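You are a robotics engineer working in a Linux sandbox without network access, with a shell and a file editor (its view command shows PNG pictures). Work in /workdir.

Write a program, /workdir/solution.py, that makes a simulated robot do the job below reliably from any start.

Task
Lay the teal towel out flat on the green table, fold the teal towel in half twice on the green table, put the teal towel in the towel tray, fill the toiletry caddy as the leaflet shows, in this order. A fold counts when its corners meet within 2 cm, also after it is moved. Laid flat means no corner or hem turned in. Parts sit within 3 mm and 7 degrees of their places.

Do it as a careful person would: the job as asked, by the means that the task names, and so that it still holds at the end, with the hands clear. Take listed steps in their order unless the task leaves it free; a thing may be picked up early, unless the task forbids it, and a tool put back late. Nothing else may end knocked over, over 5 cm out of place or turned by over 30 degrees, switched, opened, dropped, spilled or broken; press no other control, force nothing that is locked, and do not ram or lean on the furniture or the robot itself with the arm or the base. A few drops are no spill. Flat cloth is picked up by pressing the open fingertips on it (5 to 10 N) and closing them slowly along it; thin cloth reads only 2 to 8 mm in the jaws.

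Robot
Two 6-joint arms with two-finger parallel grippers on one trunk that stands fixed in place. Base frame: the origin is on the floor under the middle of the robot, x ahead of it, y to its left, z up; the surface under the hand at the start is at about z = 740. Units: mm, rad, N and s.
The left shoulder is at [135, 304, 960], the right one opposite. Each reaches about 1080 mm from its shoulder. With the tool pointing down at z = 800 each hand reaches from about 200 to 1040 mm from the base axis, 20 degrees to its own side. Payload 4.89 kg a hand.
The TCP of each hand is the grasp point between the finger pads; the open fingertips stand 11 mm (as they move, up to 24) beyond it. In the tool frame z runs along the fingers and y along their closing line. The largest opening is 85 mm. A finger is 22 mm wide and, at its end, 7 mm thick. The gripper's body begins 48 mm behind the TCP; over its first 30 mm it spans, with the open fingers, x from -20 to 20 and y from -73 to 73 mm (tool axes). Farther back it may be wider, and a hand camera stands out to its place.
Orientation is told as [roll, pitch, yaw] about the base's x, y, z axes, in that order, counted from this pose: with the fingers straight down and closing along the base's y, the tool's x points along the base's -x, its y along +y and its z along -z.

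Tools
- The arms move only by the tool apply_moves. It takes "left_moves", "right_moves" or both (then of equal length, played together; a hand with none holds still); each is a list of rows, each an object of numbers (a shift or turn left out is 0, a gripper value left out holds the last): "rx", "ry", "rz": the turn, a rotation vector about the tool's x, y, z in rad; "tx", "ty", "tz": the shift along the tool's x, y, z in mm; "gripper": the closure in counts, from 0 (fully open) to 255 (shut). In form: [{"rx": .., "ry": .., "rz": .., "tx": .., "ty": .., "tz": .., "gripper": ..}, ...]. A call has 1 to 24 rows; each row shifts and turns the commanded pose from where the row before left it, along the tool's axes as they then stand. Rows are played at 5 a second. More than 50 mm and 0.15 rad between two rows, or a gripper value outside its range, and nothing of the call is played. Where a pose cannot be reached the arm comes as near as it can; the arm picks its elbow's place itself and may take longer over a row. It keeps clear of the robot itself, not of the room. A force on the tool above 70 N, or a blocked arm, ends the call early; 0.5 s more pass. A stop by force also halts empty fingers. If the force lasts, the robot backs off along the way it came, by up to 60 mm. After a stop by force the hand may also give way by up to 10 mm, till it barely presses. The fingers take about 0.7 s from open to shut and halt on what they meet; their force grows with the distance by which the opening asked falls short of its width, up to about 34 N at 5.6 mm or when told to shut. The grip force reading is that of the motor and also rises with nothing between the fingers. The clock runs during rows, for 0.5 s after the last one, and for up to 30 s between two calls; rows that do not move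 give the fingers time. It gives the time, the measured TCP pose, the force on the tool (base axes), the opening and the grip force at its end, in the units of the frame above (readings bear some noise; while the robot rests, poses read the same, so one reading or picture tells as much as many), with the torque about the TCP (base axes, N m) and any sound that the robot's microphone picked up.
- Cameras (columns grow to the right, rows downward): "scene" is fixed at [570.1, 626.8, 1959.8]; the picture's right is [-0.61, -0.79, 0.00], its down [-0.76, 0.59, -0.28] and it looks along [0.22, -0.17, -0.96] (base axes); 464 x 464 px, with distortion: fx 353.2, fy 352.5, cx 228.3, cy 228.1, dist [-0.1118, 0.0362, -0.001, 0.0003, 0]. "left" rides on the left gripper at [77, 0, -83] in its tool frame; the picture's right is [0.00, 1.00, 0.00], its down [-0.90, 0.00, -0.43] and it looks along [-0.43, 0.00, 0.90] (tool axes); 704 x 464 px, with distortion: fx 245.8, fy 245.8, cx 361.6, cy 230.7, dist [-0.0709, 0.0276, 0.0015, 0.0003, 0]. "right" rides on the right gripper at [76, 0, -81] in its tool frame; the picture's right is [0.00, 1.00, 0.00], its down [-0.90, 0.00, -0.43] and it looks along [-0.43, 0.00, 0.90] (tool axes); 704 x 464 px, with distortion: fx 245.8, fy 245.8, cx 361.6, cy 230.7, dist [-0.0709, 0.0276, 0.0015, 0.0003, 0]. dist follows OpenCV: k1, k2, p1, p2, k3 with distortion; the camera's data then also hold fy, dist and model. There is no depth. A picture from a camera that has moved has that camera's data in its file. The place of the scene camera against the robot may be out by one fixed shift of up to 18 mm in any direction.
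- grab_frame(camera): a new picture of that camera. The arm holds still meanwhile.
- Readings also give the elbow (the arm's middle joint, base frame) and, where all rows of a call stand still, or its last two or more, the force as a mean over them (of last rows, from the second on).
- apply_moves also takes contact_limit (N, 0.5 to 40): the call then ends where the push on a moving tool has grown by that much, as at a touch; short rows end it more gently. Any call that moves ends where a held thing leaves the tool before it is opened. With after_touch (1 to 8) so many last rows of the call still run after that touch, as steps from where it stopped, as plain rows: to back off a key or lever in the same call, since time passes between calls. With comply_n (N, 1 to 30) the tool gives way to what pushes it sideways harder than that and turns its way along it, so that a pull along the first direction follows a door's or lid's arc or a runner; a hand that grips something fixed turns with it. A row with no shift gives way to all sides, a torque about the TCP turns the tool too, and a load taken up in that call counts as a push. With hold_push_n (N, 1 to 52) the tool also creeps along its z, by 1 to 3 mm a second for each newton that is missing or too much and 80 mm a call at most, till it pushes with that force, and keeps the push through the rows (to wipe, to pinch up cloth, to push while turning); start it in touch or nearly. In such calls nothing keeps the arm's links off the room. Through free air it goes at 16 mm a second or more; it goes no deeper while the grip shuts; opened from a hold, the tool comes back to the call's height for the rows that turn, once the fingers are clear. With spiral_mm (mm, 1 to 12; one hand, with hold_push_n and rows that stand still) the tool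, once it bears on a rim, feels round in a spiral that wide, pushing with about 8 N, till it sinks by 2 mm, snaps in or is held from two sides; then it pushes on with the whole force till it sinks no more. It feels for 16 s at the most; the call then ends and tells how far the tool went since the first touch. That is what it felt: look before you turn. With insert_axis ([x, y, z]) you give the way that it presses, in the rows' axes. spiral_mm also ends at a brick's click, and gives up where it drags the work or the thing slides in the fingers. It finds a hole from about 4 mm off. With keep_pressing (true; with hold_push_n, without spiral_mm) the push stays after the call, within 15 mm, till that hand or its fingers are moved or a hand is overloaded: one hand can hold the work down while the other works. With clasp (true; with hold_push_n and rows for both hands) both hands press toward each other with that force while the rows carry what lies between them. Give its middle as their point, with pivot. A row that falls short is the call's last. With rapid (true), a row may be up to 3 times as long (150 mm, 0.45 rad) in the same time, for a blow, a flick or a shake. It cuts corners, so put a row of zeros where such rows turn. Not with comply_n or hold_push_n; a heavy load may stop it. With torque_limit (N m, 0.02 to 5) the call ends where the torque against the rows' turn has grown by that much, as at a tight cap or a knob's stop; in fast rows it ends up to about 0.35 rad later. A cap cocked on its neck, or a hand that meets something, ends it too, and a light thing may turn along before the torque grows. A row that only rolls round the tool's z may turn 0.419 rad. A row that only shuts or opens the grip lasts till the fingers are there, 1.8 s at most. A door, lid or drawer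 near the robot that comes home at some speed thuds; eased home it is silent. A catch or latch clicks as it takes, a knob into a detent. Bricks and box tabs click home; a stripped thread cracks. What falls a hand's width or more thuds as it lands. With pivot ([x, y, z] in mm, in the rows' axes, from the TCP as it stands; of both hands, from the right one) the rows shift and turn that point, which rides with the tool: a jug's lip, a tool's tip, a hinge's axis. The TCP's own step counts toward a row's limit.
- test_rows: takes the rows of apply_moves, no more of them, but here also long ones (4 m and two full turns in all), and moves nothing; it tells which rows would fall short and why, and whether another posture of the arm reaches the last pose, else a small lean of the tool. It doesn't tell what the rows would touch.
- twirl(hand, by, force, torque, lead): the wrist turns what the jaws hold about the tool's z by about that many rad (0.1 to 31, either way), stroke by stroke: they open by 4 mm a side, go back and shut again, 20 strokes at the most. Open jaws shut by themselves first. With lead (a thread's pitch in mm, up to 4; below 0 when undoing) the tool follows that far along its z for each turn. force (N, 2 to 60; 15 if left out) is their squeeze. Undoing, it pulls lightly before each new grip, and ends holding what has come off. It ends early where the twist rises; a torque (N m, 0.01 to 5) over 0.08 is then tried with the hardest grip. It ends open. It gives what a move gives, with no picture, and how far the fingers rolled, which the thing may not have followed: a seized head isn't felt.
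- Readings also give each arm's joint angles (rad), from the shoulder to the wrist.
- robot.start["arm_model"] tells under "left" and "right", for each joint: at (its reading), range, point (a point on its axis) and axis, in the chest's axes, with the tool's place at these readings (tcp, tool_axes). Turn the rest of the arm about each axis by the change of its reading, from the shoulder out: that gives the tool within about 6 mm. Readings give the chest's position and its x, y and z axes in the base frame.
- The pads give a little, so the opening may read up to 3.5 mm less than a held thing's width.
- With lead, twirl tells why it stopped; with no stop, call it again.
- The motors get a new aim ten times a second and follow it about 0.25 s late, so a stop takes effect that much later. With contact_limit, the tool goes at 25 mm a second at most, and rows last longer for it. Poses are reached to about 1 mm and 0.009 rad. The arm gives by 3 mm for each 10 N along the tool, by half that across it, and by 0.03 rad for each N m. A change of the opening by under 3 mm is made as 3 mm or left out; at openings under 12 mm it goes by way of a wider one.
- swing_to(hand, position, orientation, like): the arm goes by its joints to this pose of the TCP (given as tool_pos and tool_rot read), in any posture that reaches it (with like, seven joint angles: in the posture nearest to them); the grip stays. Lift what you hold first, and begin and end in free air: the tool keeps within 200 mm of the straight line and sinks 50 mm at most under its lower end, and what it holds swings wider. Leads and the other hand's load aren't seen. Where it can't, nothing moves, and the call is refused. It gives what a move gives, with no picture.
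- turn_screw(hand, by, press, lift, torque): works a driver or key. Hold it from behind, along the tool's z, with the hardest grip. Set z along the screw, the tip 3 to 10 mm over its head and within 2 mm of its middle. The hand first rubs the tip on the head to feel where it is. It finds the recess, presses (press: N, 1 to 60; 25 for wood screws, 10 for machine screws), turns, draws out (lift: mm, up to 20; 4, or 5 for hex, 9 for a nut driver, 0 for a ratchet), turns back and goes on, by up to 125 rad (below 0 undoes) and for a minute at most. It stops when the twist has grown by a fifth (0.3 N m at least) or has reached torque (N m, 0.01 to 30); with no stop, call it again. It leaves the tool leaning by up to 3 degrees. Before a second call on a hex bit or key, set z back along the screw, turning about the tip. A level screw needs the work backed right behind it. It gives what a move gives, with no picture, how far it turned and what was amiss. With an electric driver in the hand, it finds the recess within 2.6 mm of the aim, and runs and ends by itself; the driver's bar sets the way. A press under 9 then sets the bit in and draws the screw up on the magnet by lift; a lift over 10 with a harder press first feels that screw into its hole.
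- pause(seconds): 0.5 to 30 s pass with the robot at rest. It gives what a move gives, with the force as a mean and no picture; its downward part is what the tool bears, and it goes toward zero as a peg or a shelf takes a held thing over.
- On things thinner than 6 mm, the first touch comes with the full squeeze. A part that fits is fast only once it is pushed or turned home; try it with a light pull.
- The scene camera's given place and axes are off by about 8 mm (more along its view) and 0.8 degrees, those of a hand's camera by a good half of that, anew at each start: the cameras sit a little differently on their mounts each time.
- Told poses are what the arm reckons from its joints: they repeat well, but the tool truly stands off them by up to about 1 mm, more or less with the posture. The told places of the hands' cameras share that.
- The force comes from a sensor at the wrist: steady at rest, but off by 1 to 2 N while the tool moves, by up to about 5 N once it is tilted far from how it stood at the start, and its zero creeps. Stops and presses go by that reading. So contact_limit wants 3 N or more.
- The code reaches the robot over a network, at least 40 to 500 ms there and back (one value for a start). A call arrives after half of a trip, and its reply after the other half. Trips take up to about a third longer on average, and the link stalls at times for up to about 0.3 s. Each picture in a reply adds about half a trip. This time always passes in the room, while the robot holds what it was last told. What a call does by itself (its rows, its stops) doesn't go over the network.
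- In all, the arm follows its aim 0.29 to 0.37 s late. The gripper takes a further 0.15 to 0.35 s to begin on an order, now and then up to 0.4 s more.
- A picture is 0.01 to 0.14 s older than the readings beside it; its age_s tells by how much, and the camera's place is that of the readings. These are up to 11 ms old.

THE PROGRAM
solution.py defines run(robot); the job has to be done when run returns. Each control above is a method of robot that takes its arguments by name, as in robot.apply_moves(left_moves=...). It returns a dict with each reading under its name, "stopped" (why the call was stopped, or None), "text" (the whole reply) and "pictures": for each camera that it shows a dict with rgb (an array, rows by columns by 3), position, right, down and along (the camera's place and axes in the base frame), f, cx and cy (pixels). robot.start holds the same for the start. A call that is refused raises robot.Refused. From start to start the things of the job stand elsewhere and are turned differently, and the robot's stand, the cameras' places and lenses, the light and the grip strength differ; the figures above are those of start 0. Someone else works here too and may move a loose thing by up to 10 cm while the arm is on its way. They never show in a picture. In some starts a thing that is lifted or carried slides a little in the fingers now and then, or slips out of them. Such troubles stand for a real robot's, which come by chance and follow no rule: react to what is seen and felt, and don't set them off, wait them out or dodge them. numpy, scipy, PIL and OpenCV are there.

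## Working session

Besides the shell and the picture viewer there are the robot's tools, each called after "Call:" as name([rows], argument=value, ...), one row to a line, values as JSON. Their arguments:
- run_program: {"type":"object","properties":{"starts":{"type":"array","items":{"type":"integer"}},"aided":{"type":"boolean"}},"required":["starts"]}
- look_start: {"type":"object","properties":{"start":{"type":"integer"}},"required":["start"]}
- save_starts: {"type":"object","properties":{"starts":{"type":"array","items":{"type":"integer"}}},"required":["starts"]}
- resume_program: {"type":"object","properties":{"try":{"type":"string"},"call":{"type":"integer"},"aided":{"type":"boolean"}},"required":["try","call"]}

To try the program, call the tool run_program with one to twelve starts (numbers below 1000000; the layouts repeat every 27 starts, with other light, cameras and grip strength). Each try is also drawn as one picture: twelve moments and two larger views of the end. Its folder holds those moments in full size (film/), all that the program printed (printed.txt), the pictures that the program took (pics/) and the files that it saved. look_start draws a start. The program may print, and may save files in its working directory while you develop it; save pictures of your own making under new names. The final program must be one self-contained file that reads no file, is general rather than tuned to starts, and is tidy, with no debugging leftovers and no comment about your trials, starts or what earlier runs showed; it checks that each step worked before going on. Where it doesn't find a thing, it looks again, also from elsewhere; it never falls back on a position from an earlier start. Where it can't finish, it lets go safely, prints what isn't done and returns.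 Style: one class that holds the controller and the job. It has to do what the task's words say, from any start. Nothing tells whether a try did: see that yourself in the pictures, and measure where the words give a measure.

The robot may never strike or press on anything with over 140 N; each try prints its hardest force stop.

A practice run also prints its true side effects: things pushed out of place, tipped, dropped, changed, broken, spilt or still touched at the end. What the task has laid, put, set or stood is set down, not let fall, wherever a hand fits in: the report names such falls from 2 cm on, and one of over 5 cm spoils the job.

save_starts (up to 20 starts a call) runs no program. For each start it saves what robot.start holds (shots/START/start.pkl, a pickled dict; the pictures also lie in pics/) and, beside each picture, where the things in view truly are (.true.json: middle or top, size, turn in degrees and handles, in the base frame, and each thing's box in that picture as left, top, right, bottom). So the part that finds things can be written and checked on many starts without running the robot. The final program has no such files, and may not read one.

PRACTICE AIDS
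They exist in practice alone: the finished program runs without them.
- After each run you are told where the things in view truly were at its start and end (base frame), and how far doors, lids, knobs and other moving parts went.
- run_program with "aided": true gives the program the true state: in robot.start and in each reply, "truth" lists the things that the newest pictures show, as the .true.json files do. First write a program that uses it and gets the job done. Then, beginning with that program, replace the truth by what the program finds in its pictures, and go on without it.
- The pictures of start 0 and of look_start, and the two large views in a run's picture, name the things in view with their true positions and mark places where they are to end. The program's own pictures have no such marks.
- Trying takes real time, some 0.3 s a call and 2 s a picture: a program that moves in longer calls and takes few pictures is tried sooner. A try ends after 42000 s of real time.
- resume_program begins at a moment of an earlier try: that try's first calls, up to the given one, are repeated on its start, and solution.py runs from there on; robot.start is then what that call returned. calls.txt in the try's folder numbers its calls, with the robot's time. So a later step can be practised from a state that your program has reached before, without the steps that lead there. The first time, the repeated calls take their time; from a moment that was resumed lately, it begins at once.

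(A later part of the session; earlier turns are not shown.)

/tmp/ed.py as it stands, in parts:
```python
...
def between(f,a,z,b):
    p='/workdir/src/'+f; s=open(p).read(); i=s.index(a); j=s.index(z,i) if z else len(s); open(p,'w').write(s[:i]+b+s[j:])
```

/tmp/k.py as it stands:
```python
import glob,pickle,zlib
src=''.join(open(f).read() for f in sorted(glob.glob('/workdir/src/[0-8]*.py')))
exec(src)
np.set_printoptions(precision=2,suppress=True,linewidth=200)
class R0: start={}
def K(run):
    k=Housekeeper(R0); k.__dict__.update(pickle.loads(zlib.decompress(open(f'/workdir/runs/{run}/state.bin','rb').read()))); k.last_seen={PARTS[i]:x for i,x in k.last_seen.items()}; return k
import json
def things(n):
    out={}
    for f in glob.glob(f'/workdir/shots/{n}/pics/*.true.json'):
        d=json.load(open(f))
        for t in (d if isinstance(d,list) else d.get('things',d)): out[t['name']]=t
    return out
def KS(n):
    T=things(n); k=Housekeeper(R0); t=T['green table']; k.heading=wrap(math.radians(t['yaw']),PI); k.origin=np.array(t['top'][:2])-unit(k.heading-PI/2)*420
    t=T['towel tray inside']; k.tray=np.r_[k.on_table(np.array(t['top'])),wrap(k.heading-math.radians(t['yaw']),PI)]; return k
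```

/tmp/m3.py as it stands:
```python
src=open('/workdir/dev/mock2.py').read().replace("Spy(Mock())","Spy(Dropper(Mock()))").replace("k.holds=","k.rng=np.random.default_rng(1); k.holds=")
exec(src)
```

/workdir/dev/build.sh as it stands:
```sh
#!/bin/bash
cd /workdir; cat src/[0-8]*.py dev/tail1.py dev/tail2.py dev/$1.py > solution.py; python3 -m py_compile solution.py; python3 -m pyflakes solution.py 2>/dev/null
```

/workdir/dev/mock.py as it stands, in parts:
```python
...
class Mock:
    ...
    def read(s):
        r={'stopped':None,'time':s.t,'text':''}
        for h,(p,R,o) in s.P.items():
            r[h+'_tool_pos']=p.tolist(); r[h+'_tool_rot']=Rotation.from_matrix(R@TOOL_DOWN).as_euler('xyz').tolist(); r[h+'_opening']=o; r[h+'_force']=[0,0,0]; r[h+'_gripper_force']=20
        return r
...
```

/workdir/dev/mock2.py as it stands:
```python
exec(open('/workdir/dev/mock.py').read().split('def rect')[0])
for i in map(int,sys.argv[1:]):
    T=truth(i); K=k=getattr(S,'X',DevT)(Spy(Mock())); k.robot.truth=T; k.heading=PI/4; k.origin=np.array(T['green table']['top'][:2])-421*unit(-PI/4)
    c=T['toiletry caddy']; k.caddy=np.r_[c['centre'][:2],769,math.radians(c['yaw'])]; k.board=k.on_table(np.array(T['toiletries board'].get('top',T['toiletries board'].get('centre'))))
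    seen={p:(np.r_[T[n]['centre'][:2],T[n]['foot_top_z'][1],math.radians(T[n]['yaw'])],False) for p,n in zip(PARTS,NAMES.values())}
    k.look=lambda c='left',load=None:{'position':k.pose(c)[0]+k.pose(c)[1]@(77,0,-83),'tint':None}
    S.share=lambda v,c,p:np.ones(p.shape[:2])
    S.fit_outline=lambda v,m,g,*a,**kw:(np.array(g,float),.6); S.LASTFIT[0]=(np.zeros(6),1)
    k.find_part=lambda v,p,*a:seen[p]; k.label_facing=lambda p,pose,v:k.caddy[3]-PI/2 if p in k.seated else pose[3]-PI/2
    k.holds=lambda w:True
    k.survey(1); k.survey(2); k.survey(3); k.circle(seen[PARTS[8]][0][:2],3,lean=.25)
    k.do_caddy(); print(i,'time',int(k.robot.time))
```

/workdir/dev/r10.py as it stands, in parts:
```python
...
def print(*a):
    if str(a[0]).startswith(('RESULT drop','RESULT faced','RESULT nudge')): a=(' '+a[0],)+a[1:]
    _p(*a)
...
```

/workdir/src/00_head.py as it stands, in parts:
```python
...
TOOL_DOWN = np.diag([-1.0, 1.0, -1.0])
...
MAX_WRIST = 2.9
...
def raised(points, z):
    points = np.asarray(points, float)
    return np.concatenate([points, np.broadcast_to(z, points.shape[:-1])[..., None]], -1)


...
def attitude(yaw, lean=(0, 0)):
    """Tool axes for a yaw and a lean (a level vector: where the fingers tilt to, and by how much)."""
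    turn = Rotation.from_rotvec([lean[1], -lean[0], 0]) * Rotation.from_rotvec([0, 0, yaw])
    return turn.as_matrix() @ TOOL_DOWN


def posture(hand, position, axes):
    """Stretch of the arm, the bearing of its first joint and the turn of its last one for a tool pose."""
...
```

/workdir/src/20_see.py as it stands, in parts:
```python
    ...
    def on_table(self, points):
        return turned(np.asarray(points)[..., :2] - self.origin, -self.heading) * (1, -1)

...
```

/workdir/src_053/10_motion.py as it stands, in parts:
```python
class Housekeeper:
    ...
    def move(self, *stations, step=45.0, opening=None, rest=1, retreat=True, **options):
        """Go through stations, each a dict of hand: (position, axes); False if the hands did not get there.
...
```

View /tmp/a.png

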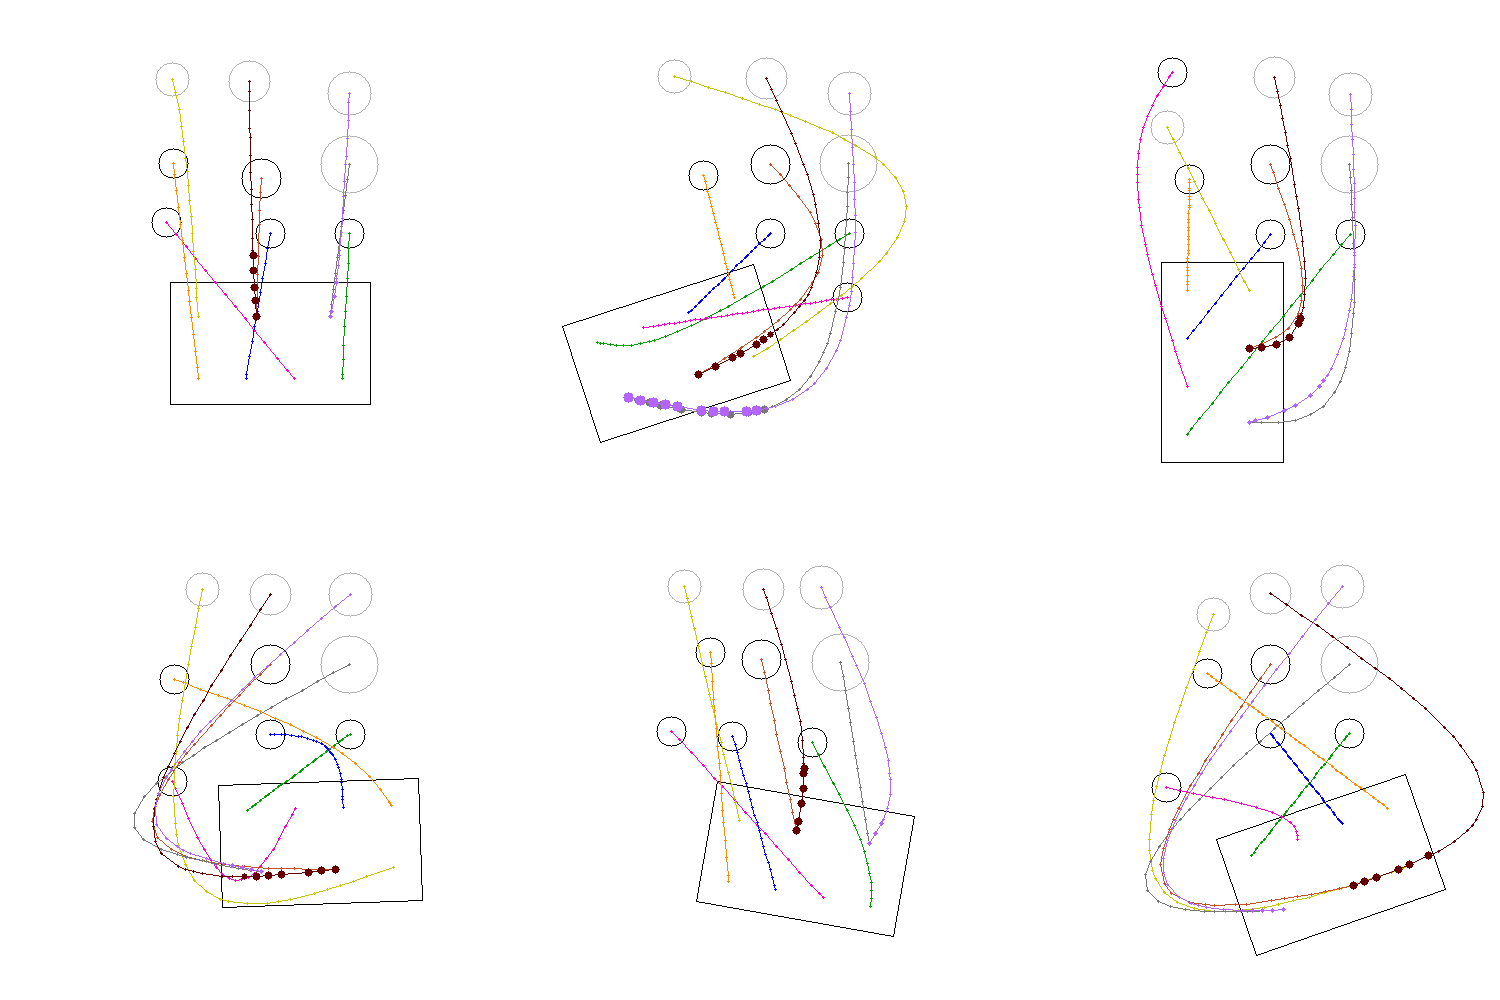

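```bash
cd /workdir; python3 - <<'E'
exec(open('/tmp/k.py').read())
N=['shampoo bottle','conditioner bottle','shower gel bottle','body lotion bottle','lip balm tin','cotton bud pot','soap dish','pot lid','lavender soap','toiletry caddy','teal towel','green table','towel tray']
for n in (0,2,12,22,9,15):
    T=things(n); k=KS(n)
    print(n,[(a,k.on_table(np.array(t.get('centre',t.get('top')))).round().tolist(),t.get('size')) for a,t in T.items() if a not in N and abs(k.on_table(np.array(t.get('centre',t.get('top'))))[0]+300)<450])
E
bash dev/build.sh r10; python3 /tmp/m3.py 0 2 12 22 5 23 2>&1 | tail -20; grep -n "def survey\|def inspect\|def with_lean\|def bring" dev/tail*.py
```

```text
0 [('toiletries board', [-330.0, 216.0], [220.0, 345.0, 9.0])]
2 [('toiletries board', [-330.0, 216.0], [220.0, 345.0, 9.0])]
12 [('toiletries board', [-330.0, 216.0], [220.0, 345.0, 9.0])]
22 [('toiletries board', [-330.0, 216.0], [220.0, 345.0, 9.0])]
9 [('toiletries board', [-330.0, 216.0], [220.0, 345.0, 9.0])]
15 [('toiletries board', [-342.0, 211.0], [220.0, 345.0, 9.0])]
RESULT misplaced [] t504
RESULT off 238.8 yaw 40 tilt 0
0 time 504
RESULT misplaced [] t499
RESULT off 376.3 yaw 162 tilt 0
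2 time 499
   reach left 626 2.98 [('apply_moves', 1822), ('bring', 1475)] [-466.  294.] 74
RESULT misplaced [] t501
RESULT off 337.5 yaw 178 tilt 0
12 time 501
   reach left 502 2.98 [('apply_moves', 1822), ('bring', 1475)] [-427.  300.] 95
RESULT misplaced [] t490
RESULT off 329.0 yaw 161 tilt 0
22 time 490
RESULT misplaced [] t472
RESULT off 245.5 yaw 90 tilt 90
5 time 472
RESULT misplaced [] t474
RESULT off 299.7 yaw 150 tilt 27
23 time 474
dev/tail1.py:35:    def inspect(s,part):
```

```bash
cd /workdir; python3 - <<'E'
exec(open('/tmp/ed.py').read())
f='40_caddy.py'
between(f,"        stations = [{'left': (raised(ways[best, index]","        return self.move(stations[0]",'''        stations = []
        for position, turn in zip(raised(ways[best], feet[best] + drop)[needed], yaws[needed, 0]):
            swing = posture('left', position, TOOL_DOWN)[1]
            stations.append({'left': (position, attitude(np.clip(turn, swing - MAX_WRIST, swing + MAX_WRIST)))})
''')
E
bash dev/build.sh r10; python3 /tmp/m3.py 0 2 12 22 5 23 9 15 13 20 2>&1 | grep -v RESULT | tail -20; python3 -c "
print([(s,s%27) for s in (191,201,211,185,187,189,193,196,198,203,204,207)])"
```

```text
0 time 504
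2 time 499
12 time 501
22 time 490
5 time 472
23 time 474
9 time 483
15 time 477
13 time 470
20 time 537
[(191, 2), (201, 12), (211, 22), (185, 23), (187, 25), (189, 0), (193, 4), (196, 7), (198, 9), (203, 14), (204, 15), (207, 18)]
```

Call:
run_program(starts=[191,201,211,185,187,189,193,196,198,203,204,207], aided=true)

```text
start 191: the program ran to its end; ended at 1353 s after 697 calls; force stops 0; side effects: none; picture: runs/054_start191/film.png
truly, at the start (base frame, mm): teal towel middle [887.0, 243.0, 764.0], its own corners [[1000.0, 244.0, 743.0], [863.0, 190.0, 742.0], [845.0, 120.0, 749.0], [907.0, 394.0, 746.0]], 26% lying open; green table top [1029.0, 103.0, 740.0], turned -135.0 degrees; towel tray inside top [1074.0, 487.0, 746.0], turned -141.0 degrees; toiletry caddy middle [668.0, -135.0, 759.0], turned 63.0 degrees; shampoo bottle middle [705.0, 72.0, 787.0], turned -135.0 degrees; conditioner bottle middle [749.0, 25.0, 787.0], turned -22.0 degrees; shower gel bottle middle [649.0, 16.0, 787.0], turned -135.0 degrees; body lotion bottle middle [561.0, 10.0, 787.0], turned 180.0 degrees; soap dish middle [655.0, 121.0, 759.0], turned -135.0 degrees; lavender soap middle [606.0, 171.0, 758.0], turned -135.0 degrees; cotton bud pot middle [600.0, 65.0, 774.0], turned -135.0 degrees; pot lid middle [537.0, 123.0, 757.0], turned -161.0 degrees; lip balm tin middle [470.0, 59.0, 760.0], turned 90.0 degrees; toiletries board middle [651.0, 14.0, 744.0], turned -135.0 degrees
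truly, at the end (base frame, mm): teal towel middle [887.0, 243.0, 764.0], its own corners [[1000.0, 244.0, 743.0], [863.0, 190.0, 742.0], [845.0, 120.0, 749.0], [907.0, 394.0, 746.0]], 26% lying open; green table top [1029.0, 103.0, 740.0], turned -135.0 degrees; towel tray inside top [1074.0, 487.0, 746.0], turned -141.0 degrees; toiletry caddy middle [669.0, -135.0, 759.0], turned 63.0 degrees; shampoo bottle middle [605.0, -183.0, 797.0], turned 64.0 degrees; conditioner bottle middle [627.0, -141.0, 797.0], turned 62.0 degrees; shower gel bottle middle [648.0, -97.0, 797.0], turned 61.0 degrees; body lotion bottle middle [670.0, -56.0, 797.0], turned 65.0 degrees; soap dish middle [666.0, -201.0, 769.0], turned -117.0 degrees; lavender soap middle [666.0, -201.0, 781.0], turned -117.0 degrees; cotton bud pot middle [700.0, -135.0, 784.0], turned -145.0 degrees; pot lid middle [699.0, -135.0, 810.0], turned -179.0 degrees; lip balm tin middle [594.0, -1.0, 760.0], turned 12.0 degrees
RESULT conditioner took 4
FAILED lip balm tin the lip balm tin was not found #440 [-403.  187.] [749.0, 772.0] 180
RESULT misplaced ['soap'] t1345
RESULT off 155.2 yaw 2 tilt 180

start 201: the program ran to its end; ended at 3627 s after 1772 calls; force stops 0; side effects: none; picture: runs/054_start201/film.png
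truly, at the start (base frame, mm): teal towel middle [851.0, 278.0, 764.0], its own corners [[964.0, 280.0, 743.0], [827.0, 225.0, 742.0], [810.0, 155.0, 749.0], [872.0, 429.0, 746.0]], 26% lying open; green table top [993.0, 138.0, 740.0], turned -135.0 degrees; towel tray inside top [1104.0, 468.0, 746.0], turned -163.0 degrees; toiletry caddy middle [726.0, 9.0, 759.0], turned 47.0 degrees; shampoo bottle middle [670.0, 107.0, 787.0], turned -135.0 degrees; conditioner bottle middle [578.0, -52.0, 787.0], turned -100.0 degrees; shower gel bottle middle [614.0, 51.0, 787.0], turned -135.0 degrees; body lotion bottle middle [507.0, 21.0, 787.0], turned 30.0 degrees; soap dish middle [620.0, 156.0, 759.0], turned -135.0 degrees; lavender soap middle [571.0, 206.0, 758.0], turned -135.0 degrees; cotton bud pot middle [564.0, 100.0, 774.0], turned -135.0 degrees; pot lid middle [515.0, 150.0, 757.0], turned -135.0 degrees; lip balm tin middle [463.0, 105.0, 760.0], turned 67.0 degrees; toiletries board middle [615.0, 49.0, 744.0], turned -135.0 degrees
truly, at the end (base frame, mm): teal towel middle [851.0, 278.0, 764.0], its own corners [[964.0, 280.0, 743.0], [827.0, 225.0, 742.0], [810.0, 155.0, 749.0], [872.0, 429.0, 746.0]], 26% lying open; green table top [993.0, 138.0, 740.0], turned -135.0 degrees; towel tray inside top [1104.0, 468.0, 746.0], turned -163.0 degrees; toiletry caddy middle [719.0, -9.0, 759.0], turned 45.0 degrees; shampoo bottle middle [643.0, -35.0, 797.0], turned 56.0 degrees; conditioner bottle middle [677.0, -1.0, 797.0], turned 44.0 degrees; shower gel bottle middle [711.0, 33.0, 797.0], turned 48.0 degrees; body lotion bottle middle [744.0, 66.0, 797.0], turned 43.0 degrees; soap dish middle [705.0, -81.0, 782.0], turned 45.0 degrees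; lavender soap middle [698.0, 299.0, 749.0], turned -133.0 degrees; cotton bud pot middle [756.0, -11.0, 787.0], turned -108.0 degrees; pot lid middle [677.0, -68.0, 780.0], turned 45.0 degrees; lip balm tin middle [789.0, 23.0, 770.0], turned 20.0 degrees
FAILED cotton bud pot attempts #850 [-297.  351.] [755.0, 820.0] 61
RESULT soap dish took 6
FAILED pot lid attempts #1478 [-395.  341.] [751.0, 809.0] 90
FAILED soap attempts #1753 [-140.  100.] [740.0, 759.0] 0
RESULT misplaced [] t3620
RESULT off 369.5 yaw 11 tilt 90

start 211: the program ran to its end; ended at 1437 s after 646 calls; force stops 0; side effects: none; picture: runs/054_start211/film.png
truly, at the start (base frame, mm): teal towel middle [816.0, 455.0, 764.0], its own corners [[929.0, 457.0, 743.0], [792.0, 402.0, 742.0], [774.0, 332.0, 749.0], [836.0, 606.0, 746.0]], 26% lying open; green table top [958.0, 315.0, 740.0], turned -135.0 degrees; towel tray inside top [1060.0, 661.0, 746.0], turned -118.0 degrees; toiletry caddy middle [714.0, 178.0, 759.0], turned 64.0 degrees; shampoo bottle middle [634.0, 284.0, 787.0], turned -135.0 degrees; conditioner bottle middle [543.0, 116.0, 787.0], turned -21.0 degrees; shower gel bottle middle [578.0, 228.0, 787.0], turned -135.0 degrees; body lotion bottle middle [491.0, 226.0, 787.0], turned -167.0 degrees; soap dish middle [585.0, 333.0, 759.0], turned -135.0 degrees; lavender soap middle [525.0, 383.0, 758.0], turned 160.0 degrees; cotton bud pot middle [529.0, 277.0, 774.0], turned -135.0 degrees; pot lid middle [479.0, 327.0, 757.0], turned -135.0 degrees; lip balm tin middle [454.0, 272.0, 760.0], turned -59.0 degrees; toiletries board middle [580.0, 226.0, 744.0], turned -135.0 degrees
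truly, at the end (base frame, mm): teal towel middle [816.0, 455.0, 764.0], its own corners [[929.0, 457.0, 743.0], [792.0, 402.0, 742.0], [774.0, 332.0, 749.0], [836.0, 606.0, 746.0]], 26% lying open; green table top [958.0, 315.0, 740.0], turned -135.0 degrees; towel tray inside top [1060.0, 661.0, 746.0], turned -118.0 degrees; toiletry caddy middle [714.0, 178.0, 759.0], turned 64.0 degrees; shampoo bottle middle [651.0, 128.0, 797.0], turned 63.0 degrees; conditioner bottle middle [672.0, 171.0, 797.0], turned 64.0 degrees; shower gel bottle middle [693.0, 214.0, 797.0], turned 65.0 degrees; body lotion bottle middle [714.0, 258.0, 797.0], turned 63.0 degrees; soap dish middle [713.0, 113.0, 769.0], turned -116.0 degrees; lavender soap middle [713.0, 113.0, 781.0], turned -115.0 degrees; cotton bud pot middle [745.0, 179.0, 784.0], turned -113.0 degrees; pot lid middle [658.0, 387.0, 749.0], turned -17.0 degrees; lip balm tin middle [769.0, 231.0, 770.0], turned -18.0 degrees
FAILED pot lid attempts #578 [-141.  159.] [740.0, 757.0] 180
RESULT misplaced [] t1429
RESULT off 225.5 yaw 1 tilt 180

start 185: the program ran to its end; ended at 2829 s after 1251 calls; force stops 0; side effects: none; picture: runs/054_start185/film.png
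truly, at the start (base frame, mm): teal towel middle [816.0, 455.0, 764.0], its own corners [[929.0, 456.0, 743.0], [792.0, 402.0, 742.0], [774.0, 332.0, 749.0], [836.0, 606.0, 746.0]], 26% lying open; green table top [958.0, 315.0, 740.0], turned -135.0 degrees; towel tray inside top [1072.0, 635.0, 746.0], turned -147.0 degrees; toiletry caddy middle [656.0, 150.0, 759.0], turned -135.0 degrees; shampoo bottle middle [630.0, 274.0, 787.0], turned 149.0 degrees; conditioner bottle middle [593.0, 222.0, 787.0], turned 15.0 degrees; shower gel bottle middle [447.0, 212.0, 787.0], turned -42.0 degrees; body lotion bottle middle [426.0, 293.0, 787.0], turned -151.0 degrees; soap dish middle [585.0, 333.0, 759.0], turned -135.0 degrees; lavender soap middle [535.0, 383.0, 758.0], turned -135.0 degrees; cotton bud pot middle [510.0, 243.0, 774.0], turned -137.0 degrees; pot lid middle [503.0, 317.0, 757.0], turned -57.0 degrees; lip balm tin middle [392.0, 246.0, 757.0], turned 146.0 degrees; toiletries board middle [580.0, 226.0, 744.0], turned -135.0 degrees
truly, at the end (base frame, mm): teal towel middle [816.0, 455.0, 764.0], its own corners [[929.0, 456.0, 743.0], [792.0, 402.0, 742.0], [774.0, 332.0, 749.0], [836.0, 606.0, 746.0]], 26% lying open; green table top [958.0, 315.0, 740.0], turned -135.0 degrees; towel tray inside top [1072.0, 635.0, 746.0], turned -147.0 degrees; toiletry caddy middle [652.0, 144.0, 759.0], turned -135.0 degrees; shampoo bottle middle [1116.0, 368.0, 755.0], turned 8.0 degrees; conditioner bottle middle [694.0, 137.0, 797.0], turned -134.0 degrees; shower gel bottle middle [660.0, 102.0, 797.0], turned -133.0 degrees; body lotion bottle middle [627.0, 68.0, 797.0], turned -134.0 degrees; soap dish middle [675.0, 206.0, 769.0], turned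 -135.0 degrees; lavender soap middle [676.0, 206.0, 781.0], turned -135.0 degrees; cotton bud pot middle [623.0, 154.0, 784.0], turned -144.0 degrees; pot lid middle [623.0, 153.0, 810.0], turned -33.0 degrees; lip balm tin middle [583.0, 112.0, 770.0], turned 146.0 degrees
FAILED shampoo attempts #696 [137. 495.] [734.0, 776.0] 90
RESULT soap took 7
RESULT misplaced [] t2822
RESULT off 435.8 yaw 143 tilt 90

start 187: the program ran to its end; ended at 991 s after 514 calls; force stops 0; side effects: none; picture: runs/054_start187/film.png
truly, at the start (base frame, mm): teal towel middle [851.0, 278.0, 764.0], its own corners [[964.0, 280.0, 743.0], [827.0, 225.0, 742.0], [810.0, 155.0, 749.0], [872.0, 429.0, 746.0]], 26% lying open; green table top [993.0, 138.0, 740.0], turned -135.0 degrees; towel tray inside top [1101.0, 547.0, 746.0], turned -156.0 degrees; toiletry caddy middle [692.0, -27.0, 759.0], turned -135.0 degrees; shampoo bottle middle [655.0, 103.0, 787.0], turned -32.0 degrees; conditioner bottle middle [531.0, -2.0, 787.0], turned -129.0 degrees; shower gel bottle middle [614.0, 51.0, 787.0], turned -135.0 degrees; body lotion bottle middle [508.0, 45.0, 787.0], turned -135.0 degrees; soap dish middle [620.0, 156.0, 759.0], turned -135.0 degrees; lavender soap middle [546.0, 212.0, 758.0], turned -33.0 degrees; cotton bud pot middle [564.0, 100.0, 774.0], turned -135.0 degrees; pot lid middle [515.0, 150.0, 757.0], turned -135.0 degrees; lip balm tin middle [443.0, 53.0, 757.0], turned 163.0 degrees; toiletries board middle [615.0, 49.0, 744.0], turned -135.0 degrees
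truly, at the end (base frame, mm): teal towel middle [851.0, 278.0, 764.0], its own corners [[964.0, 280.0, 743.0], [827.0, 225.0, 742.0], [810.0, 155.0, 749.0], [872.0, 429.0, 746.0]], 26% lying open; green table top [993.0, 138.0, 740.0], turned -135.0 degrees; towel tray inside top [1101.0, 547.0, 746.0], turned -156.0 degrees; toiletry caddy middle [692.0, -27.0, 759.0], turned -135.0 degrees; shampoo bottle middle [767.0, -1.0, 797.0], turned -135.0 degrees; conditioner bottle middle [733.0, -36.0, 797.0], turned -136.0 degrees; shower gel bottle middle [700.0, -69.0, 797.0], turned -136.0 degrees; body lotion bottle middle [665.0, -104.0, 797.0], turned -137.0 degrees; soap dish middle [716.0, 34.0, 769.0], turned -135.0 degrees; lavender soap middle [716.0, 33.0, 781.0], turned 45.0 degrees; cotton bud pot middle [663.0, -18.0, 784.0], turned -136.0 degrees; pot lid middle [663.0, -18.0, 810.0], turned -136.0 degrees; lip balm tin middle [621.0, -59.0, 770.0], turned 148.0 degrees
RESULT misplaced [] t984
RESULT off 1.7 yaw 2 tilt 0

start 189: the program ran to its end; ended at 1091 s after 590 calls; force stops 0; side effects: none; picture: runs/054_start189/film.png
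truly, at the start (base frame, mm): teal towel middle [816.0, 455.0, 764.0], its own corners [[929.0, 456.0, 743.0], [792.0, 402.0, 742.0], [774.0, 332.0, 749.0], [836.0, 606.0, 746.0]], 26% lying open; green table top [958.0, 315.0, 740.0], turned -135.0 degrees; towel tray inside top [1087.0, 709.0, 746.0], turned -140.0 degrees; toiletry caddy middle [656.0, 150.0, 759.0], turned -135.0 degrees; shampoo bottle middle [634.0, 284.0, 787.0], turned -135.0 degrees; conditioner bottle middle [497.0, 162.0, 787.0], turned -158.0 degrees; shower gel bottle middle [578.0, 228.0, 787.0], turned -135.0 degrees; body lotion bottle middle [460.0, 209.0, 787.0], turned -175.0 degrees; soap dish middle [585.0, 333.0, 759.0], turned -135.0 degrees; lavender soap middle [535.0, 383.0, 758.0], turned -135.0 degrees; cotton bud pot middle [533.0, 260.0, 774.0], turned -112.0 degrees; pot lid middle [456.0, 320.0, 757.0], turned -138.0 degrees; lip balm tin middle [400.0, 268.0, 760.0], turned -82.0 degrees; toiletries board middle [580.0, 226.0, 744.0], turned -135.0 degrees
truly, at the end (base frame, mm): teal towel middle [816.0, 455.0, 764.0], its own corners [[929.0, 456.0, 743.0], [792.0, 402.0, 742.0], [774.0, 332.0, 749.0], [836.0, 606.0, 746.0]], 26% lying open; green table top [958.0, 315.0, 740.0], turned -135.0 degrees; towel tray inside top [1087.0, 709.0, 746.0], turned -140.0 degrees; toiletry caddy middle [655.0, 150.0, 759.0], turned -135.0 degrees; shampoo bottle middle [731.0, 176.0, 797.0], turned -134.0 degrees; conditioner bottle middle [697.0, 142.0, 797.0], turned -135.0 degrees; shower gel bottle middle [663.0, 108.0, 797.0], turned -136.0 degrees; body lotion bottle middle [629.0, 73.0, 797.0], turned -134.0 degrees; soap dish middle [678.0, 211.0, 769.0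], turned -134.0 degrees; lavender soap middle [677.0, 212.0, 781.0], turned -134.0 degrees; cotton bud pot middle [626.0, 160.0, 784.0], turned -109.0 degrees; pot lid middle [626.0, 159.0, 810.0], turned -140.0 degrees; lip balm tin middle [586.0, 117.0, 770.0], turned -79.0 degrees
RESULT shampoo took 4
RESULT misplaced [] t1084
RESULT off 1.5 yaw 1 tilt 0

start 193: the program ran to its end; ended at 1413 s after 646 calls; force stops 0; side effects: none; picture: runs/054_start193/film.png
truly, at the start (base frame, mm): teal towel middle [816.0, 455.0, 764.0], its own corners [[929.0, 456.0, 743.0], [792.0, 402.0, 742.0], [774.0, 332.0, 749.0], [836.0, 606.0, 746.0]], 26% lying open; green table top [958.0, 315.0, 740.0], turned -135.0 degrees; towel tray inside top [1087.0, 659.0, 746.0], turned -109.0 degrees; toiletry caddy middle [656.0, 150.0, 759.0], turned -135.0 degrees; shampoo bottle middle [634.0, 284.0, 787.0], turned -135.0 degrees; conditioner bottle middle [517.0, 190.0, 787.0], turned 6.0 degrees; shower gel bottle middle [572.0, 245.0, 787.0], turned 152.0 degrees; body lotion bottle middle [473.0, 221.0, 787.0], turned -135.0 degrees; soap dish middle [585.0, 333.0, 759.0], turned -135.0 degrees; lavender soap middle [535.0, 383.0, 758.0], turned -135.0 degrees; cotton bud pot middle [529.0, 277.0, 774.0], turned -135.0 degrees; pot lid middle [473.0, 320.0, 757.0], turned -89.0 degrees; lip balm tin middle [397.0, 259.0, 760.0], turned 82.0 degrees; toiletries board middle [580.0, 226.0, 744.0], turned -135.0 degrees
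truly, at the end (base frame, mm): teal towel middle [816.0, 455.0, 764.0], its own corners [[929.0, 456.0, 743.0], [792.0, 402.0, 742.0], [774.0, 332.0, 749.0], [836.0, 606.0, 746.0]], 26% lying open; green table top [958.0, 315.0, 740.0], turned -135.0 degrees; towel tray inside top [1087.0, 659.0, 746.0], turned -109.0 degrees; toiletry caddy middle [653.0, 152.0, 759.0], turned -134.0 degrees; shampoo bottle middle [728.0, 179.0, 797.0], turned -134.0 degrees; conditioner bottle middle [695.0, 144.0, 797.0], turned -134.0 degrees; shower gel bottle middle [662.0, 111.0, 797.0], turned -133.0 degrees; body lotion bottle middle [629.0, 75.0, 797.0], turned -134.0 degrees; soap dish middle [675.0, 214.0, 769.0], turned -134.0 degrees; lavender soap middle [676.0, 215.0, 781.0], turned -134.0 degrees; cotton bud pot middle [624.0, 161.0, 784.0], turned -135.0 degrees; pot lid middle [624.0, 161.0, 810.0], turned -90.0 degrees; lip balm tin middle [584.0, 118.0, 770.0], turned 65.0 degrees
FAILED soap attempts #626 [-238.  291.] [772.0, 791.0] 0
RESULT misplaced [] t1404
RESULT off 1.3 yaw 1 tilt 0

start 196: the program ran to its end; ended at 1165 s after 547 calls; force stops 0; side effects: none; picture: runs/054_start196/film.png
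truly, at the start (base frame, mm): teal towel middle [816.0, 455.0, 764.0], its own corners [[929.0, 456.0, 743.0], [792.0, 402.0, 742.0], [774.0, 332.0, 749.0], [836.0, 606.0, 746.0]], 26% lying open; green table top [958.0, 315.0, 740.0], turned -135.0 degrees; towel tray inside top [1061.0, 731.0, 746.0], turned -135.0 degrees; toiletry caddy middle [651.0, 149.0, 759.0], turned -133.0 degrees; shampoo bottle middle [625.0, 282.0, 787.0], turned -133.0 degrees; conditioner bottle middle [494.0, 172.0, 787.0], turned -76.0 degrees; shower gel bottle middle [563.0, 243.0, 787.0], turned -153.0 degrees; body lotion bottle middle [466.0, 215.0, 787.0], turned -133.0 degrees; soap dish middle [574.0, 330.0, 759.0], turned -133.0 degrees; lavender soap middle [523.0, 378.0, 758.0], turned -133.0 degrees; cotton bud pot middle [520.0, 272.0, 774.0], turned -133.0 degrees; pot lid middle [455.0, 313.0, 757.0], turned -53.0 degrees; lip balm tin middle [415.0, 263.0, 760.0], turned -133.0 degrees; toiletries board middle [572.0, 223.0, 744.0], turned -133.0 degrees
truly, at the end (base frame, mm): teal towel middle [816.0, 455.0, 764.0], its own corners [[929.0, 456.0, 743.0], [792.0, 402.0, 742.0], [774.0, 332.0, 749.0], [836.0, 606.0, 746.0]], 26% lying open; green table top [958.0, 315.0, 740.0], turned -135.0 degrees; towel tray inside top [1061.0, 731.0, 746.0], turned -135.0 degrees; toiletry caddy middle [650.0, 149.0, 759.0], turned -133.0 degrees; shampoo bottle middle [725.0, 179.0, 797.0], turned -132.0 degrees; conditioner bottle middle [691.0, 142.0, 797.0], turned -130.0 degrees; shower gel bottle middle [659.0, 108.0, 797.0], turned -133.0 degrees; body lotion bottle middle [627.0, 72.0, 797.0], turned -134.0 degrees; soap dish middle [671.0, 211.0, 769.0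], turned -133.0 degrees; lavender soap middle [670.0, 211.0, 781.0], turned -133.0 degrees; cotton bud pot middle [621.0, 157.0, 784.0], turned -126.0 degrees; pot lid middle [621.0, 157.0, 810.0], turned -57.0 degrees; lip balm tin middle [582.0, 114.0, 770.0], turned -84.0 degrees
RESULT shampoo took 5
RESULT misplaced [] t1158
RESULT off 1.2 yaw 3 tilt 0

start 198: the program ran to its end; ended at 1031 s after 521 calls; force stops 0; side effects: none; picture: runs/054_start198/film.png
truly, at the start (base frame, mm): teal towel middle [851.0, 349.0, 764.0], its own corners [[964.0, 350.0, 743.0], [827.0, 296.0, 742.0], [810.0, 226.0, 749.0], [872.0, 500.0, 746.0]], 26% lying open; green table top [993.0, 209.0, 740.0], turned -135.0 degrees; towel tray inside top [1063.0, 575.0, 746.0], turned -137.0 degrees; toiletry caddy middle [670.0, -3.0, 759.0], turned 135.0 degrees; shampoo bottle middle [670.0, 178.0, 787.0], turned -135.0 degrees; conditioner bottle middle [430.0, 167.0, 787.0], turned -70.0 degrees; shower gel bottle middle [614.0, 122.0, 787.0], turned -135.0 degrees; body lotion bottle middle [518.0, 103.0, 787.0], turned -35.0 degrees; soap dish middle [620.0, 227.0, 759.0], turned -135.0 degrees; lavender soap middle [571.0, 277.0, 758.0], turned -135.0 degrees; cotton bud pot middle [564.0, 171.0, 774.0], turned -135.0 degrees; pot lid middle [506.0, 235.0, 757.0], turned 156.0 degrees; lip balm tin middle [465.0, 124.0, 760.0], turned 33.0 degrees; toiletries board middle [615.0, 120.0, 744.0], turned -135.0 degrees
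truly, at the end (base frame, mm): teal towel middle [851.0, 349.0, 764.0], its own corners [[964.0, 350.0, 743.0], [827.0, 296.0, 742.0], [810.0, 226.0, 749.0], [872.0, 500.0, 746.0]], 26% lying open; green table top [993.0, 209.0, 740.0], turned -135.0 degrees; towel tray inside top [1063.0, 575.0, 746.0], turned -137.0 degrees; toiletry caddy middle [676.0, -2.0, 759.0], turned 134.0 degrees; shampoo bottle middle [701.0, -78.0, 797.0], turned 131.0 degrees; conditioner bottle middle [667.0, -44.0, 797.0], turned 134.0 degrees; shower gel bottle middle [634.0, -9.0, 797.0], turned 131.0 degrees; body lotion bottle middle [601.0, 25.0, 797.0], turned 134.0 degrees; soap dish middle [738.0, -27.0, 769.0], turned 134.0 degrees; lavender soap middle [739.0, -26.0, 781.0], turned 134.0 degrees; cotton bud pot middle [687.0, 27.0, 784.0], turned -145.0 degrees; pot lid middle [687.0, 27.0, 810.0], turned 152.0 degrees; lip balm tin middle [646.0, 67.0, 770.0], turned 32.0 degrees
RESULT misplaced [] t1025
RESULT off 1.9 yaw 3 tilt 0

start 203: the program ran to its end; ended at 1018 s after 527 calls; force stops 0; side effects: none; picture: runs/054_start203/film.png
truly, at the start (base frame, mm): teal towel middle [816.0, 455.0, 764.0], its own corners [[929.0, 456.0, 743.0], [792.0, 402.0, 742.0], [774.0, 332.0, 749.0], [836.0, 606.0, 746.0]], 26% lying open; green table top [958.0, 315.0, 740.0], turned -135.0 degrees; towel tray inside top [1094.0, 678.0, 746.0], turned -142.0 degrees; toiletry caddy middle [656.0, 150.0, 759.0], turned -135.0 degrees; shampoo bottle middle [619.0, 284.0, 787.0], turned 6.0 degrees; conditioner bottle middle [535.0, 172.0, 787.0], turned -98.0 degrees; shower gel bottle middle [578.0, 228.0, 787.0], turned -135.0 degrees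; body lotion bottle middle [465.0, 209.0, 787.0], turned 49.0 degrees; soap dish middle [585.0, 333.0, 759.0], turned -135.0 degrees; lavender soap middle [535.0, 383.0, 758.0], turned -135.0 degrees; cotton bud pot middle [529.0, 277.0, 774.0], turned -135.0 degrees; pot lid middle [455.0, 327.0, 757.0], turned -113.0 degrees; lip balm tin middle [424.0, 271.0, 760.0], turned -135.0 degrees; toiletries board middle [580.0, 226.0, 744.0], turned -135.0 degrees
truly, at the end (base frame, mm): teal towel middle [816.0, 455.0, 764.0], its own corners [[929.0, 456.0, 743.0], [792.0, 402.0, 742.0], [774.0, 332.0, 749.0], [836.0, 606.0, 746.0]], 26% lying open; green table top [958.0, 315.0, 740.0], turned -135.0 degrees; towel tray inside top [1094.0, 678.0, 746.0], turned -142.0 degrees; toiletry caddy middle [656.0, 150.0, 759.0], turned -135.0 degrees; shampoo bottle middle [732.0, 176.0, 797.0], turned -134.0 degrees; conditioner bottle middle [698.0, 142.0, 797.0], turned -135.0 degrees; shower gel bottle middle [665.0, 108.0, 797.0], turned -136.0 degrees; body lotion bottle middle [630.0, 75.0, 797.0], turned -136.0 degrees; soap dish middle [680.0, 211.0, 769.0], turned -135.0 degrees; lavender soap middle [680.0, 212.0, 781.0], turned -134.0 degrees; cotton bud pot middle [628.0, 159.0, 784.0], turned -135.0 degrees; pot lid middle [629.0, 159.0, 810.0], turned -115.0 degrees; lip balm tin middle [587.0, 118.0, 770.0], turned -96.0 degrees
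RESULT shampoo took 4
RESULT misplaced [] t1011
RESULT off 2.0 yaw 1 tilt 0

start 204: the program ran to its end; ended at 1356 s after 714 calls; force stops 0; side effects: none; picture: runs/054_start204/film.png
truly, at the start (base frame, mm): teal towel middle [887.0, 242.0, 764.0], its own corners [[1000.0, 244.0, 743.0], [863.0, 189.0, 742.0], [845.0, 120.0, 749.0], [907.0, 394.0, 746.0]], 26% lying open; green table top [1029.0, 103.0, 740.0], turned -135.0 degrees; towel tray inside top [1115.0, 445.0, 746.0], turned -162.0 degrees; toiletry caddy middle [763.0, -48.0, 759.0], turned -145.0 degrees; shampoo bottle middle [685.0, 39.0, 787.0], turned 114.0 degrees; conditioner bottle middle [578.0, -52.0, 787.0], turned -107.0 degrees; shower gel bottle middle [625.0, -13.0, 787.0], turned 1.0 degrees; body lotion bottle middle [549.0, 31.0, 787.0], turned -157.0 degrees; soap dish middle [649.0, 116.0, 759.0], turned -137.0 degrees; lavender soap middle [582.0, 155.0, 758.0], turned 118.0 degrees; cotton bud pot middle [591.0, 62.0, 774.0], turned -137.0 degrees; pot lid middle [543.0, 113.0, 757.0], turned -137.0 degrees; lip balm tin middle [485.0, 59.0, 760.0], turned -137.0 degrees; toiletries board middle [640.0, 9.0, 744.0], turned -137.0 degrees
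truly, at the end (base frame, mm): teal towel middle [887.0, 242.0, 764.0], its own corners [[1000.0, 244.0, 743.0], [863.0, 189.0, 742.0], [845.0, 120.0, 749.0], [907.0, 394.0, 746.0]], 26% lying open; green table top [1029.0, 103.0, 740.0], turned -135.0 degrees; towel tray inside top [1115.0, 445.0, 746.0], turned -162.0 degrees; toiletry caddy middle [750.0, -61.0, 759.0], turned -144.0 degrees; shampoo bottle middle [829.0, -46.0, 797.0], turned -146.0 degrees; conditioner bottle middle [790.0, -75.0, 797.0], turned -144.0 degrees; shower gel bottle middle [718.0, -424.0, 755.0], turned -106.0 degrees; body lotion bottle middle [712.0, -132.0, 797.0], turned -142.0 degrees; soap dish middle [783.0, -4.0, 769.0], turned -144.0 degrees; lavender soap middle [783.0, -3.0, 781.0], turned 37.0 degrees; cotton bud pot middle [722.0, -48.0, 784.0], turned -128.0 degrees; pot lid middle [722.0, -48.0, 810.0], turned -86.0 degrees; lip balm tin middle [676.0, -82.0, 770.0], turned -138.0 degrees
FAILED shower gel the shower gel was not found #274 [-595.  575.] [738.0, 772.0] 90
FAILED soap attempts #694 [-251.  323.] [772.0, 791.0] 0
RESULT misplaced [] t1350
RESULT off 322.3 yaw 38 tilt 90

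start 207: the program ran to its end; ended at 939 s after 511 calls; force stops 0; side effects: none; picture: runs/054_start207/film.png
truly, at the start (base frame, mm): teal towel middle [816.0, 455.0, 764.0], its own corners [[929.0, 456.0, 743.0], [792.0, 402.0, 742.0], [774.0, 332.0, 749.0], [836.0, 606.0, 746.0]], 26% lying open; green table top [958.0, 315.0, 740.0], turned -135.0 degrees; towel tray inside top [1056.0, 618.0, 746.0], turned -154.0 degrees; toiletry caddy middle [656.0, 150.0, 759.0], turned -135.0 degrees; shampoo bottle middle [634.0, 284.0, 787.0], turned -135.0 degrees; conditioner bottle middle [523.0, 172.0, 787.0], turned -135.0 degrees; shower gel bottle middle [582.0, 241.0, 787.0], turned -173.0 degrees; body lotion bottle middle [473.0, 221.0, 787.0], turned -135.0 degrees; soap dish middle [585.0, 333.0, 759.0], turned -135.0 degrees; lavender soap middle [500.0, 371.0, 758.0], turned -156.0 degrees; cotton bud pot middle [529.0, 277.0, 774.0], turned -135.0 degrees; pot lid middle [470.0, 301.0, 757.0], turned 59.0 degrees; lip balm tin middle [407.0, 252.0, 760.0], turned -51.0 degrees; toiletries board middle [580.0, 226.0, 744.0], turned -135.0 degrees
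truly, at the end (base frame, mm): teal towel middle [816.0, 455.0, 764.0], its own corners [[929.0, 456.0, 743.0], [792.0, 402.0, 742.0], [774.0, 332.0, 749.0], [836.0, 606.0, 746.0]], 26% lying open; green table top [958.0, 315.0, 740.0], turned -135.0 degrees; towel tray inside top [1056.0, 618.0, 746.0], turned -154.0 degrees; toiletry caddy middle [656.0, 150.0, 759.0], turned -135.0 degrees; shampoo bottle middle [732.0, 175.0, 797.0], turned -136.0 degrees; conditioner bottle middle [698.0, 142.0, 797.0], turned -137.0 degrees; shower gel bottle middle [664.0, 107.0, 797.0], turned -137.0 degrees; body lotion bottle middle [630.0, 74.0, 797.0], turned -135.0 degrees; soap dish middle [679.0, 211.0, 769.0], turned -135.0 degrees; lavender soap middle [678.0, 211.0, 781.0], turned -135.0 degrees; cotton bud pot middle [628.0, 159.0, 784.0], turned -140.0 degrees; pot lid middle [627.0, 159.0, 810.0], turned 53.0 degrees; lip balm tin middle [587.0, 117.0, 770.0], turned -61.0 degrees
RESULT misplaced [] t932
RESULT off 1.5 yaw 2 tilt 0
```

```bash
cd /workdir; grep -n -A34 "drop soap t" runs/054_start193/log.txt | cut -c1-170; echo; grep -n -A16 "drop soap t" runs/054_start204/log.txt | cut -c1-170;  echo; grep -n -A60 "drop soap t" runs/054_start185/log.txt | cut -c1-170
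```

```text
116: RESULT drop soap t1026
117-    #467 the held thing left the tool | 
118-#476 t1047   caddy True 0.57 [-0.6  0.3  0.  -0.3]
119-#482 t1063 inspect soap [675.2 215.2 794.2   0.8]  (array([-0.8,  1.2,  3.2]), -134.0, 0)
120-#484 t1070   settle 1 [0.2 0.1 0.3]
121-#485 t1070  take False check [-1.7  2. ] 0.62 at [-0.1 -0.1 36.1] open 58.0 0.2
122-#494 t1086   caddy True 0.60 [ 0.1  0.1 -0.   0.1]
123-#500 t1102 inspect soap [676.2 215.2 794.2   0.8]  (array([0.2, 1.2, 3.2]), -134.0, 0)
124-#505 t1118   settle 3 [ 0.2 -0.5  0.7]
125-#506 t1118  take False check [-1.   0.1] 0.21 at [ 5.8 -2.5 35.1] open 58.0 0.1
126-#516 t1140   caddy True 0.57 [-0.2 -0.1 -0.   0. ]
127-#522 t1155 inspect soap [676.  214.3 784.2   0.8]  (array([ 0. ,  0.3, -6.8]), -134.0, 0)
128-#524 t1163   settle 1 [0.1 0.  0.1]
129-#525 t1163  take False check [ 2.6 -1.8] 0.67 at [-0.1  0.  36.3] open 58.0 0.0
130-#534 t1179   caddy True 0.57 [-0.1 -0.2  0.  -0.1]
131-#554 t1225 inspect soap [675.9 214.2 784.2   0.8]  (array([-0.1,  0.2, -6.8]), -134.0, 0)
132-#556 t1232   settle 1 [-0.2  0.1  0. ]
133-#557 t1232  take False check [ 2.7 -1.6] 0.71 at [ 0.2 -0.1 36.4] open 58.0 0.0
134-#566 t1249   caddy True 0.58 [ 0.3  0.1 -0.   0.1]
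135-#572 t1265 inspect soap [676.  215.2 794.2   0.8]  (array([0. , 1.2, 3.2]), -134.0, 0)
136-#577 t1281   settle 3 [-0.  -0.4 -0.2]
137-#580 t1286  take False check [-0.4  0.4] 0.54 at [ 5.2  5.6 18. ] open 39.2 0.2
138-#590 t1307   caddy True 0.55 [-0.2 -0.   0.  -0.1]
139-#596 t1322 inspect soap [676.4 215.3 794.2   0.8]  (array([0.4, 0.3, 3.2]), -134.0, 0)
140-#600 t1332   settle 3 [ 0.7  0.  -0.1]
141-#603 t1337  take False check [-1.  -0.5] 0.88 at [-0.9 -0.1 18.6] open 39.2 0.1
142-#612 t1353   caddy True 0.53 [-0.1  0.1 -0.   0.2]
143-#618 t1368 inspect soap [676.3 215.4 794.2   0.8]  (array([0.3, 0.4, 3.2]), -134.0, 0)
144-#623 t1383   settle 3 [0.6 0.  0.3]
145-#624 t1383  take False check [ 3.1 -1. ] 0.96 at [-0.7  0.2 36.1] open 58.0 0.0
146-FAILED soap attempts #626 [-238.  291.] [772.0, 791.0] 0
147-#635 t1404   caddy True 0.48 [ -1.1  54.4   0.  -89.3]
148-RESULT misplaced [] t1404
149-caddy [653.0, 152.0, 759.0] -134.0 0
150-  shampoo         [0.5 0.2] [759.0, 836.0] yaw 0.0 tilt 0

121: RESULT drop soap t1052
122-    #547 the held thing left the tool | 
123-#556 t1068   caddy True 0.88 [-0.2 -0.3  0.  -0. ]
124-#562 t1082 inspect soap [797.6   8.9 786.7   0.5]  (array([-0.4, -0.1, -4.3]), 33.0, 0)
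125-#566 t1092   settle 3 [ 6.5 -4.4  0.2]
126-#569 t1095  take False check [ 0.9 -1.7] 0.46 at [ 1.2  8.8 18.5] open 39.3 0.2
127-#578 t1110   caddy True 0.87 [-1.3 -1.5 -0.   0.2]
128-#584 t1125 inspect soap [795.3   8.8 786.7   0.6]  (array([ 0.3,  1.8, -4.3]), 33.0, 0)
129-#588 t1134   settle 3 [12.3 -6.7  0. ]
130-#589 t1134  take False check [1.5 1.9] 0.33 at [ 3.6 17.5 30.9] open 58.4 0.1
131-#598 t1149   caddy True 0.87 [ 0.1  0.  -0.   0.1]
132-#604 t1163 inspect soap [794.9   8.8 786.7   0.6]  (array([-0.1,  1.8, -4.3]), 33.0, 0)
133-#608 t1173   settle 3 [ 7.1 -3.5 -0.5]
134-#611 t1176  take False check [ 1.4 -1.6] 0.46 at [ 1.1 10.5 17.1] open 39.3 0.4
135-#620 t1191   caddy True 0.87 [-2.7 -2.6  0.   0.2]
136-#626 t1205 inspect soap [791.5   5.5 786.7   0.6]  (array([-0.5,  0.5, -4.3]), 36.0, 0)
137-#630 t1214   settle 3 [ 0.9  0.6 -0.2]

158: RESULT drop soap t2538
159-    #1099 the held thing left the tool | 
160-#1107 t2555   caddy True 0.86 [ 0.4 -0.6 -0.  -0. ]
161-#1113 t2570 inspect soap [679.1 211.7 784.2   0.8]  (array([ 0.1,  0.7, -6.8]), -135.0, 0)
162-#1117 t2580   settle 3 [ 0.1  0.5 -0.2]
163-#1118 t2580  take False check [ 2.6 -1.8] 0.88 at [-0.2 -0.5 36.6] open 58.0 0.1
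164-#1127 t2595   caddy True 0.88 [ 0.1 -0.1  0.   0.1]
165-#1133 t2610 inspect soap [679.2 211.6 784.2   0.8]  (array([ 0.2,  0.6, -6.8]), -135.0, 0)
166-#1137 t2621   settle 3 [-0.1  0.2  0.7]
167-#1140 t2625  take False check [ 0.3 -0.1] 0.71 at [ 3.5  5.3 17.7] open 39.1 0.1
168-#1149 t2640   caddy True 0.52 [-0.5 -1.4  0.   0.2]
169-#1155 t2655 inspect soap [675.6 208.7 786.7   0.8]  (array([-0.4,  1.7, -4.3]), -136.0, 0)
170-#1159 t2665   settle 3 [0.5 0.3 0. ]
171-#1160 t2665  take False check [ 1.4 -2.4] 0.79 at [-0.5 -0.3 36.4] open 58.4 0.0
172-#1169 t2680   caddy True 0.51 [ 0.   0.2 -0.  -0.1]
173-#1175 t2695 inspect soap [674.8 208.1 786.7   0.8]  (array([-1.2,  1.1, -4.3]), -136.0, 0)
174-#1179 t2704   settle 3 [0.4 0.9 0.2]
175-#1180 t2704  take False check [ 2.1 -1.7] 0.71 at [-0.5 -0.8 36.2] open 58.4 0.1
176-#1189 t2720   caddy True 0.51 [-0.3 -0.4  0.  -0. ]
177-#1195 t2735 inspect soap [674.6 207.6 786.7   0.8]  (array([-1.4,  0.6, -4.3]), -136.0, 0)
178-#1197 t2742   settle 1 [0.1 0.1 0.3]
179-#1198 t2742  take False check [ 2.2 -1.6] 0.79 at [-0.1 -0.  36.1] open 58.4 0.0
180-#1207 t2757   caddy True 0.80 [-3.7 -3.4  0.   0.2]
181-#1213 t2772 inspect soap [675.1 208.  786.7   0.8]  (array([-0.9,  1. , -4.3]), -136.0, 0)
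182-#1217 t2781   settle 3 [-0.3  0.4  0.1]
183-#1220 t2786  take True check [ 1.6 -1.9] 0.75 at [-0.1  0.4 18. ] open 43.9 19.6
184-#1223 t2789   caddy True 0.83 [-0.   0.7  0.  -0.1]
185-#1228 t2798   settle 3 [ 0.1  0.5 -0. ]
186-#1229 t2801  seat True foot over caddy top 2.9 xy [-0.4  0.3] F [-0.7, 2.5, 1.8] open 43.9
187-RESULT soap took 7
188-#1240 t2822   caddy True 0.78 [ 0.1 -0.5 -0.   0.1]
189-RESULT misplaced [] t2822
190-caddy [652.0, 144.0, 759.0] -135.0 0
191-  shampoo         [-414.5  134.7] [734.0, 776.0] yaw 143.0 tilt 90
192-  conditioner     [-0.7 -0.4] [759.0, 836.0] yaw 1.0 tilt 0
193-  shower gel      [0.  0.4] [759.0, 836.0] yaw 2.0 tilt 0
194-  body lotion     [-0.6  1.1] [759.0, 836.0] yaw 1.0 tilt 0
195-  lip balm tin    [-0.6  0.8] [759.0, 782.0] yaw -79.0 tilt 0
196-  cotton bud pot  [-0.6 -0.6] [759.0, 809.0] yaw -9.0 tilt 0
197-  soap dish       [-0.1 -0.6] [759.0, 779.0] yaw 0.0 tilt 0
198-  pot lid         [0.1 0.1] [802.0, 819.0] yaw 102.0 tilt 0
199-  soap            [-0.8  0.1] [772.0, 791.0] yaw 0.0 tilt 0
200-RESULT off 435.8 yaw 143 tilt 90
```

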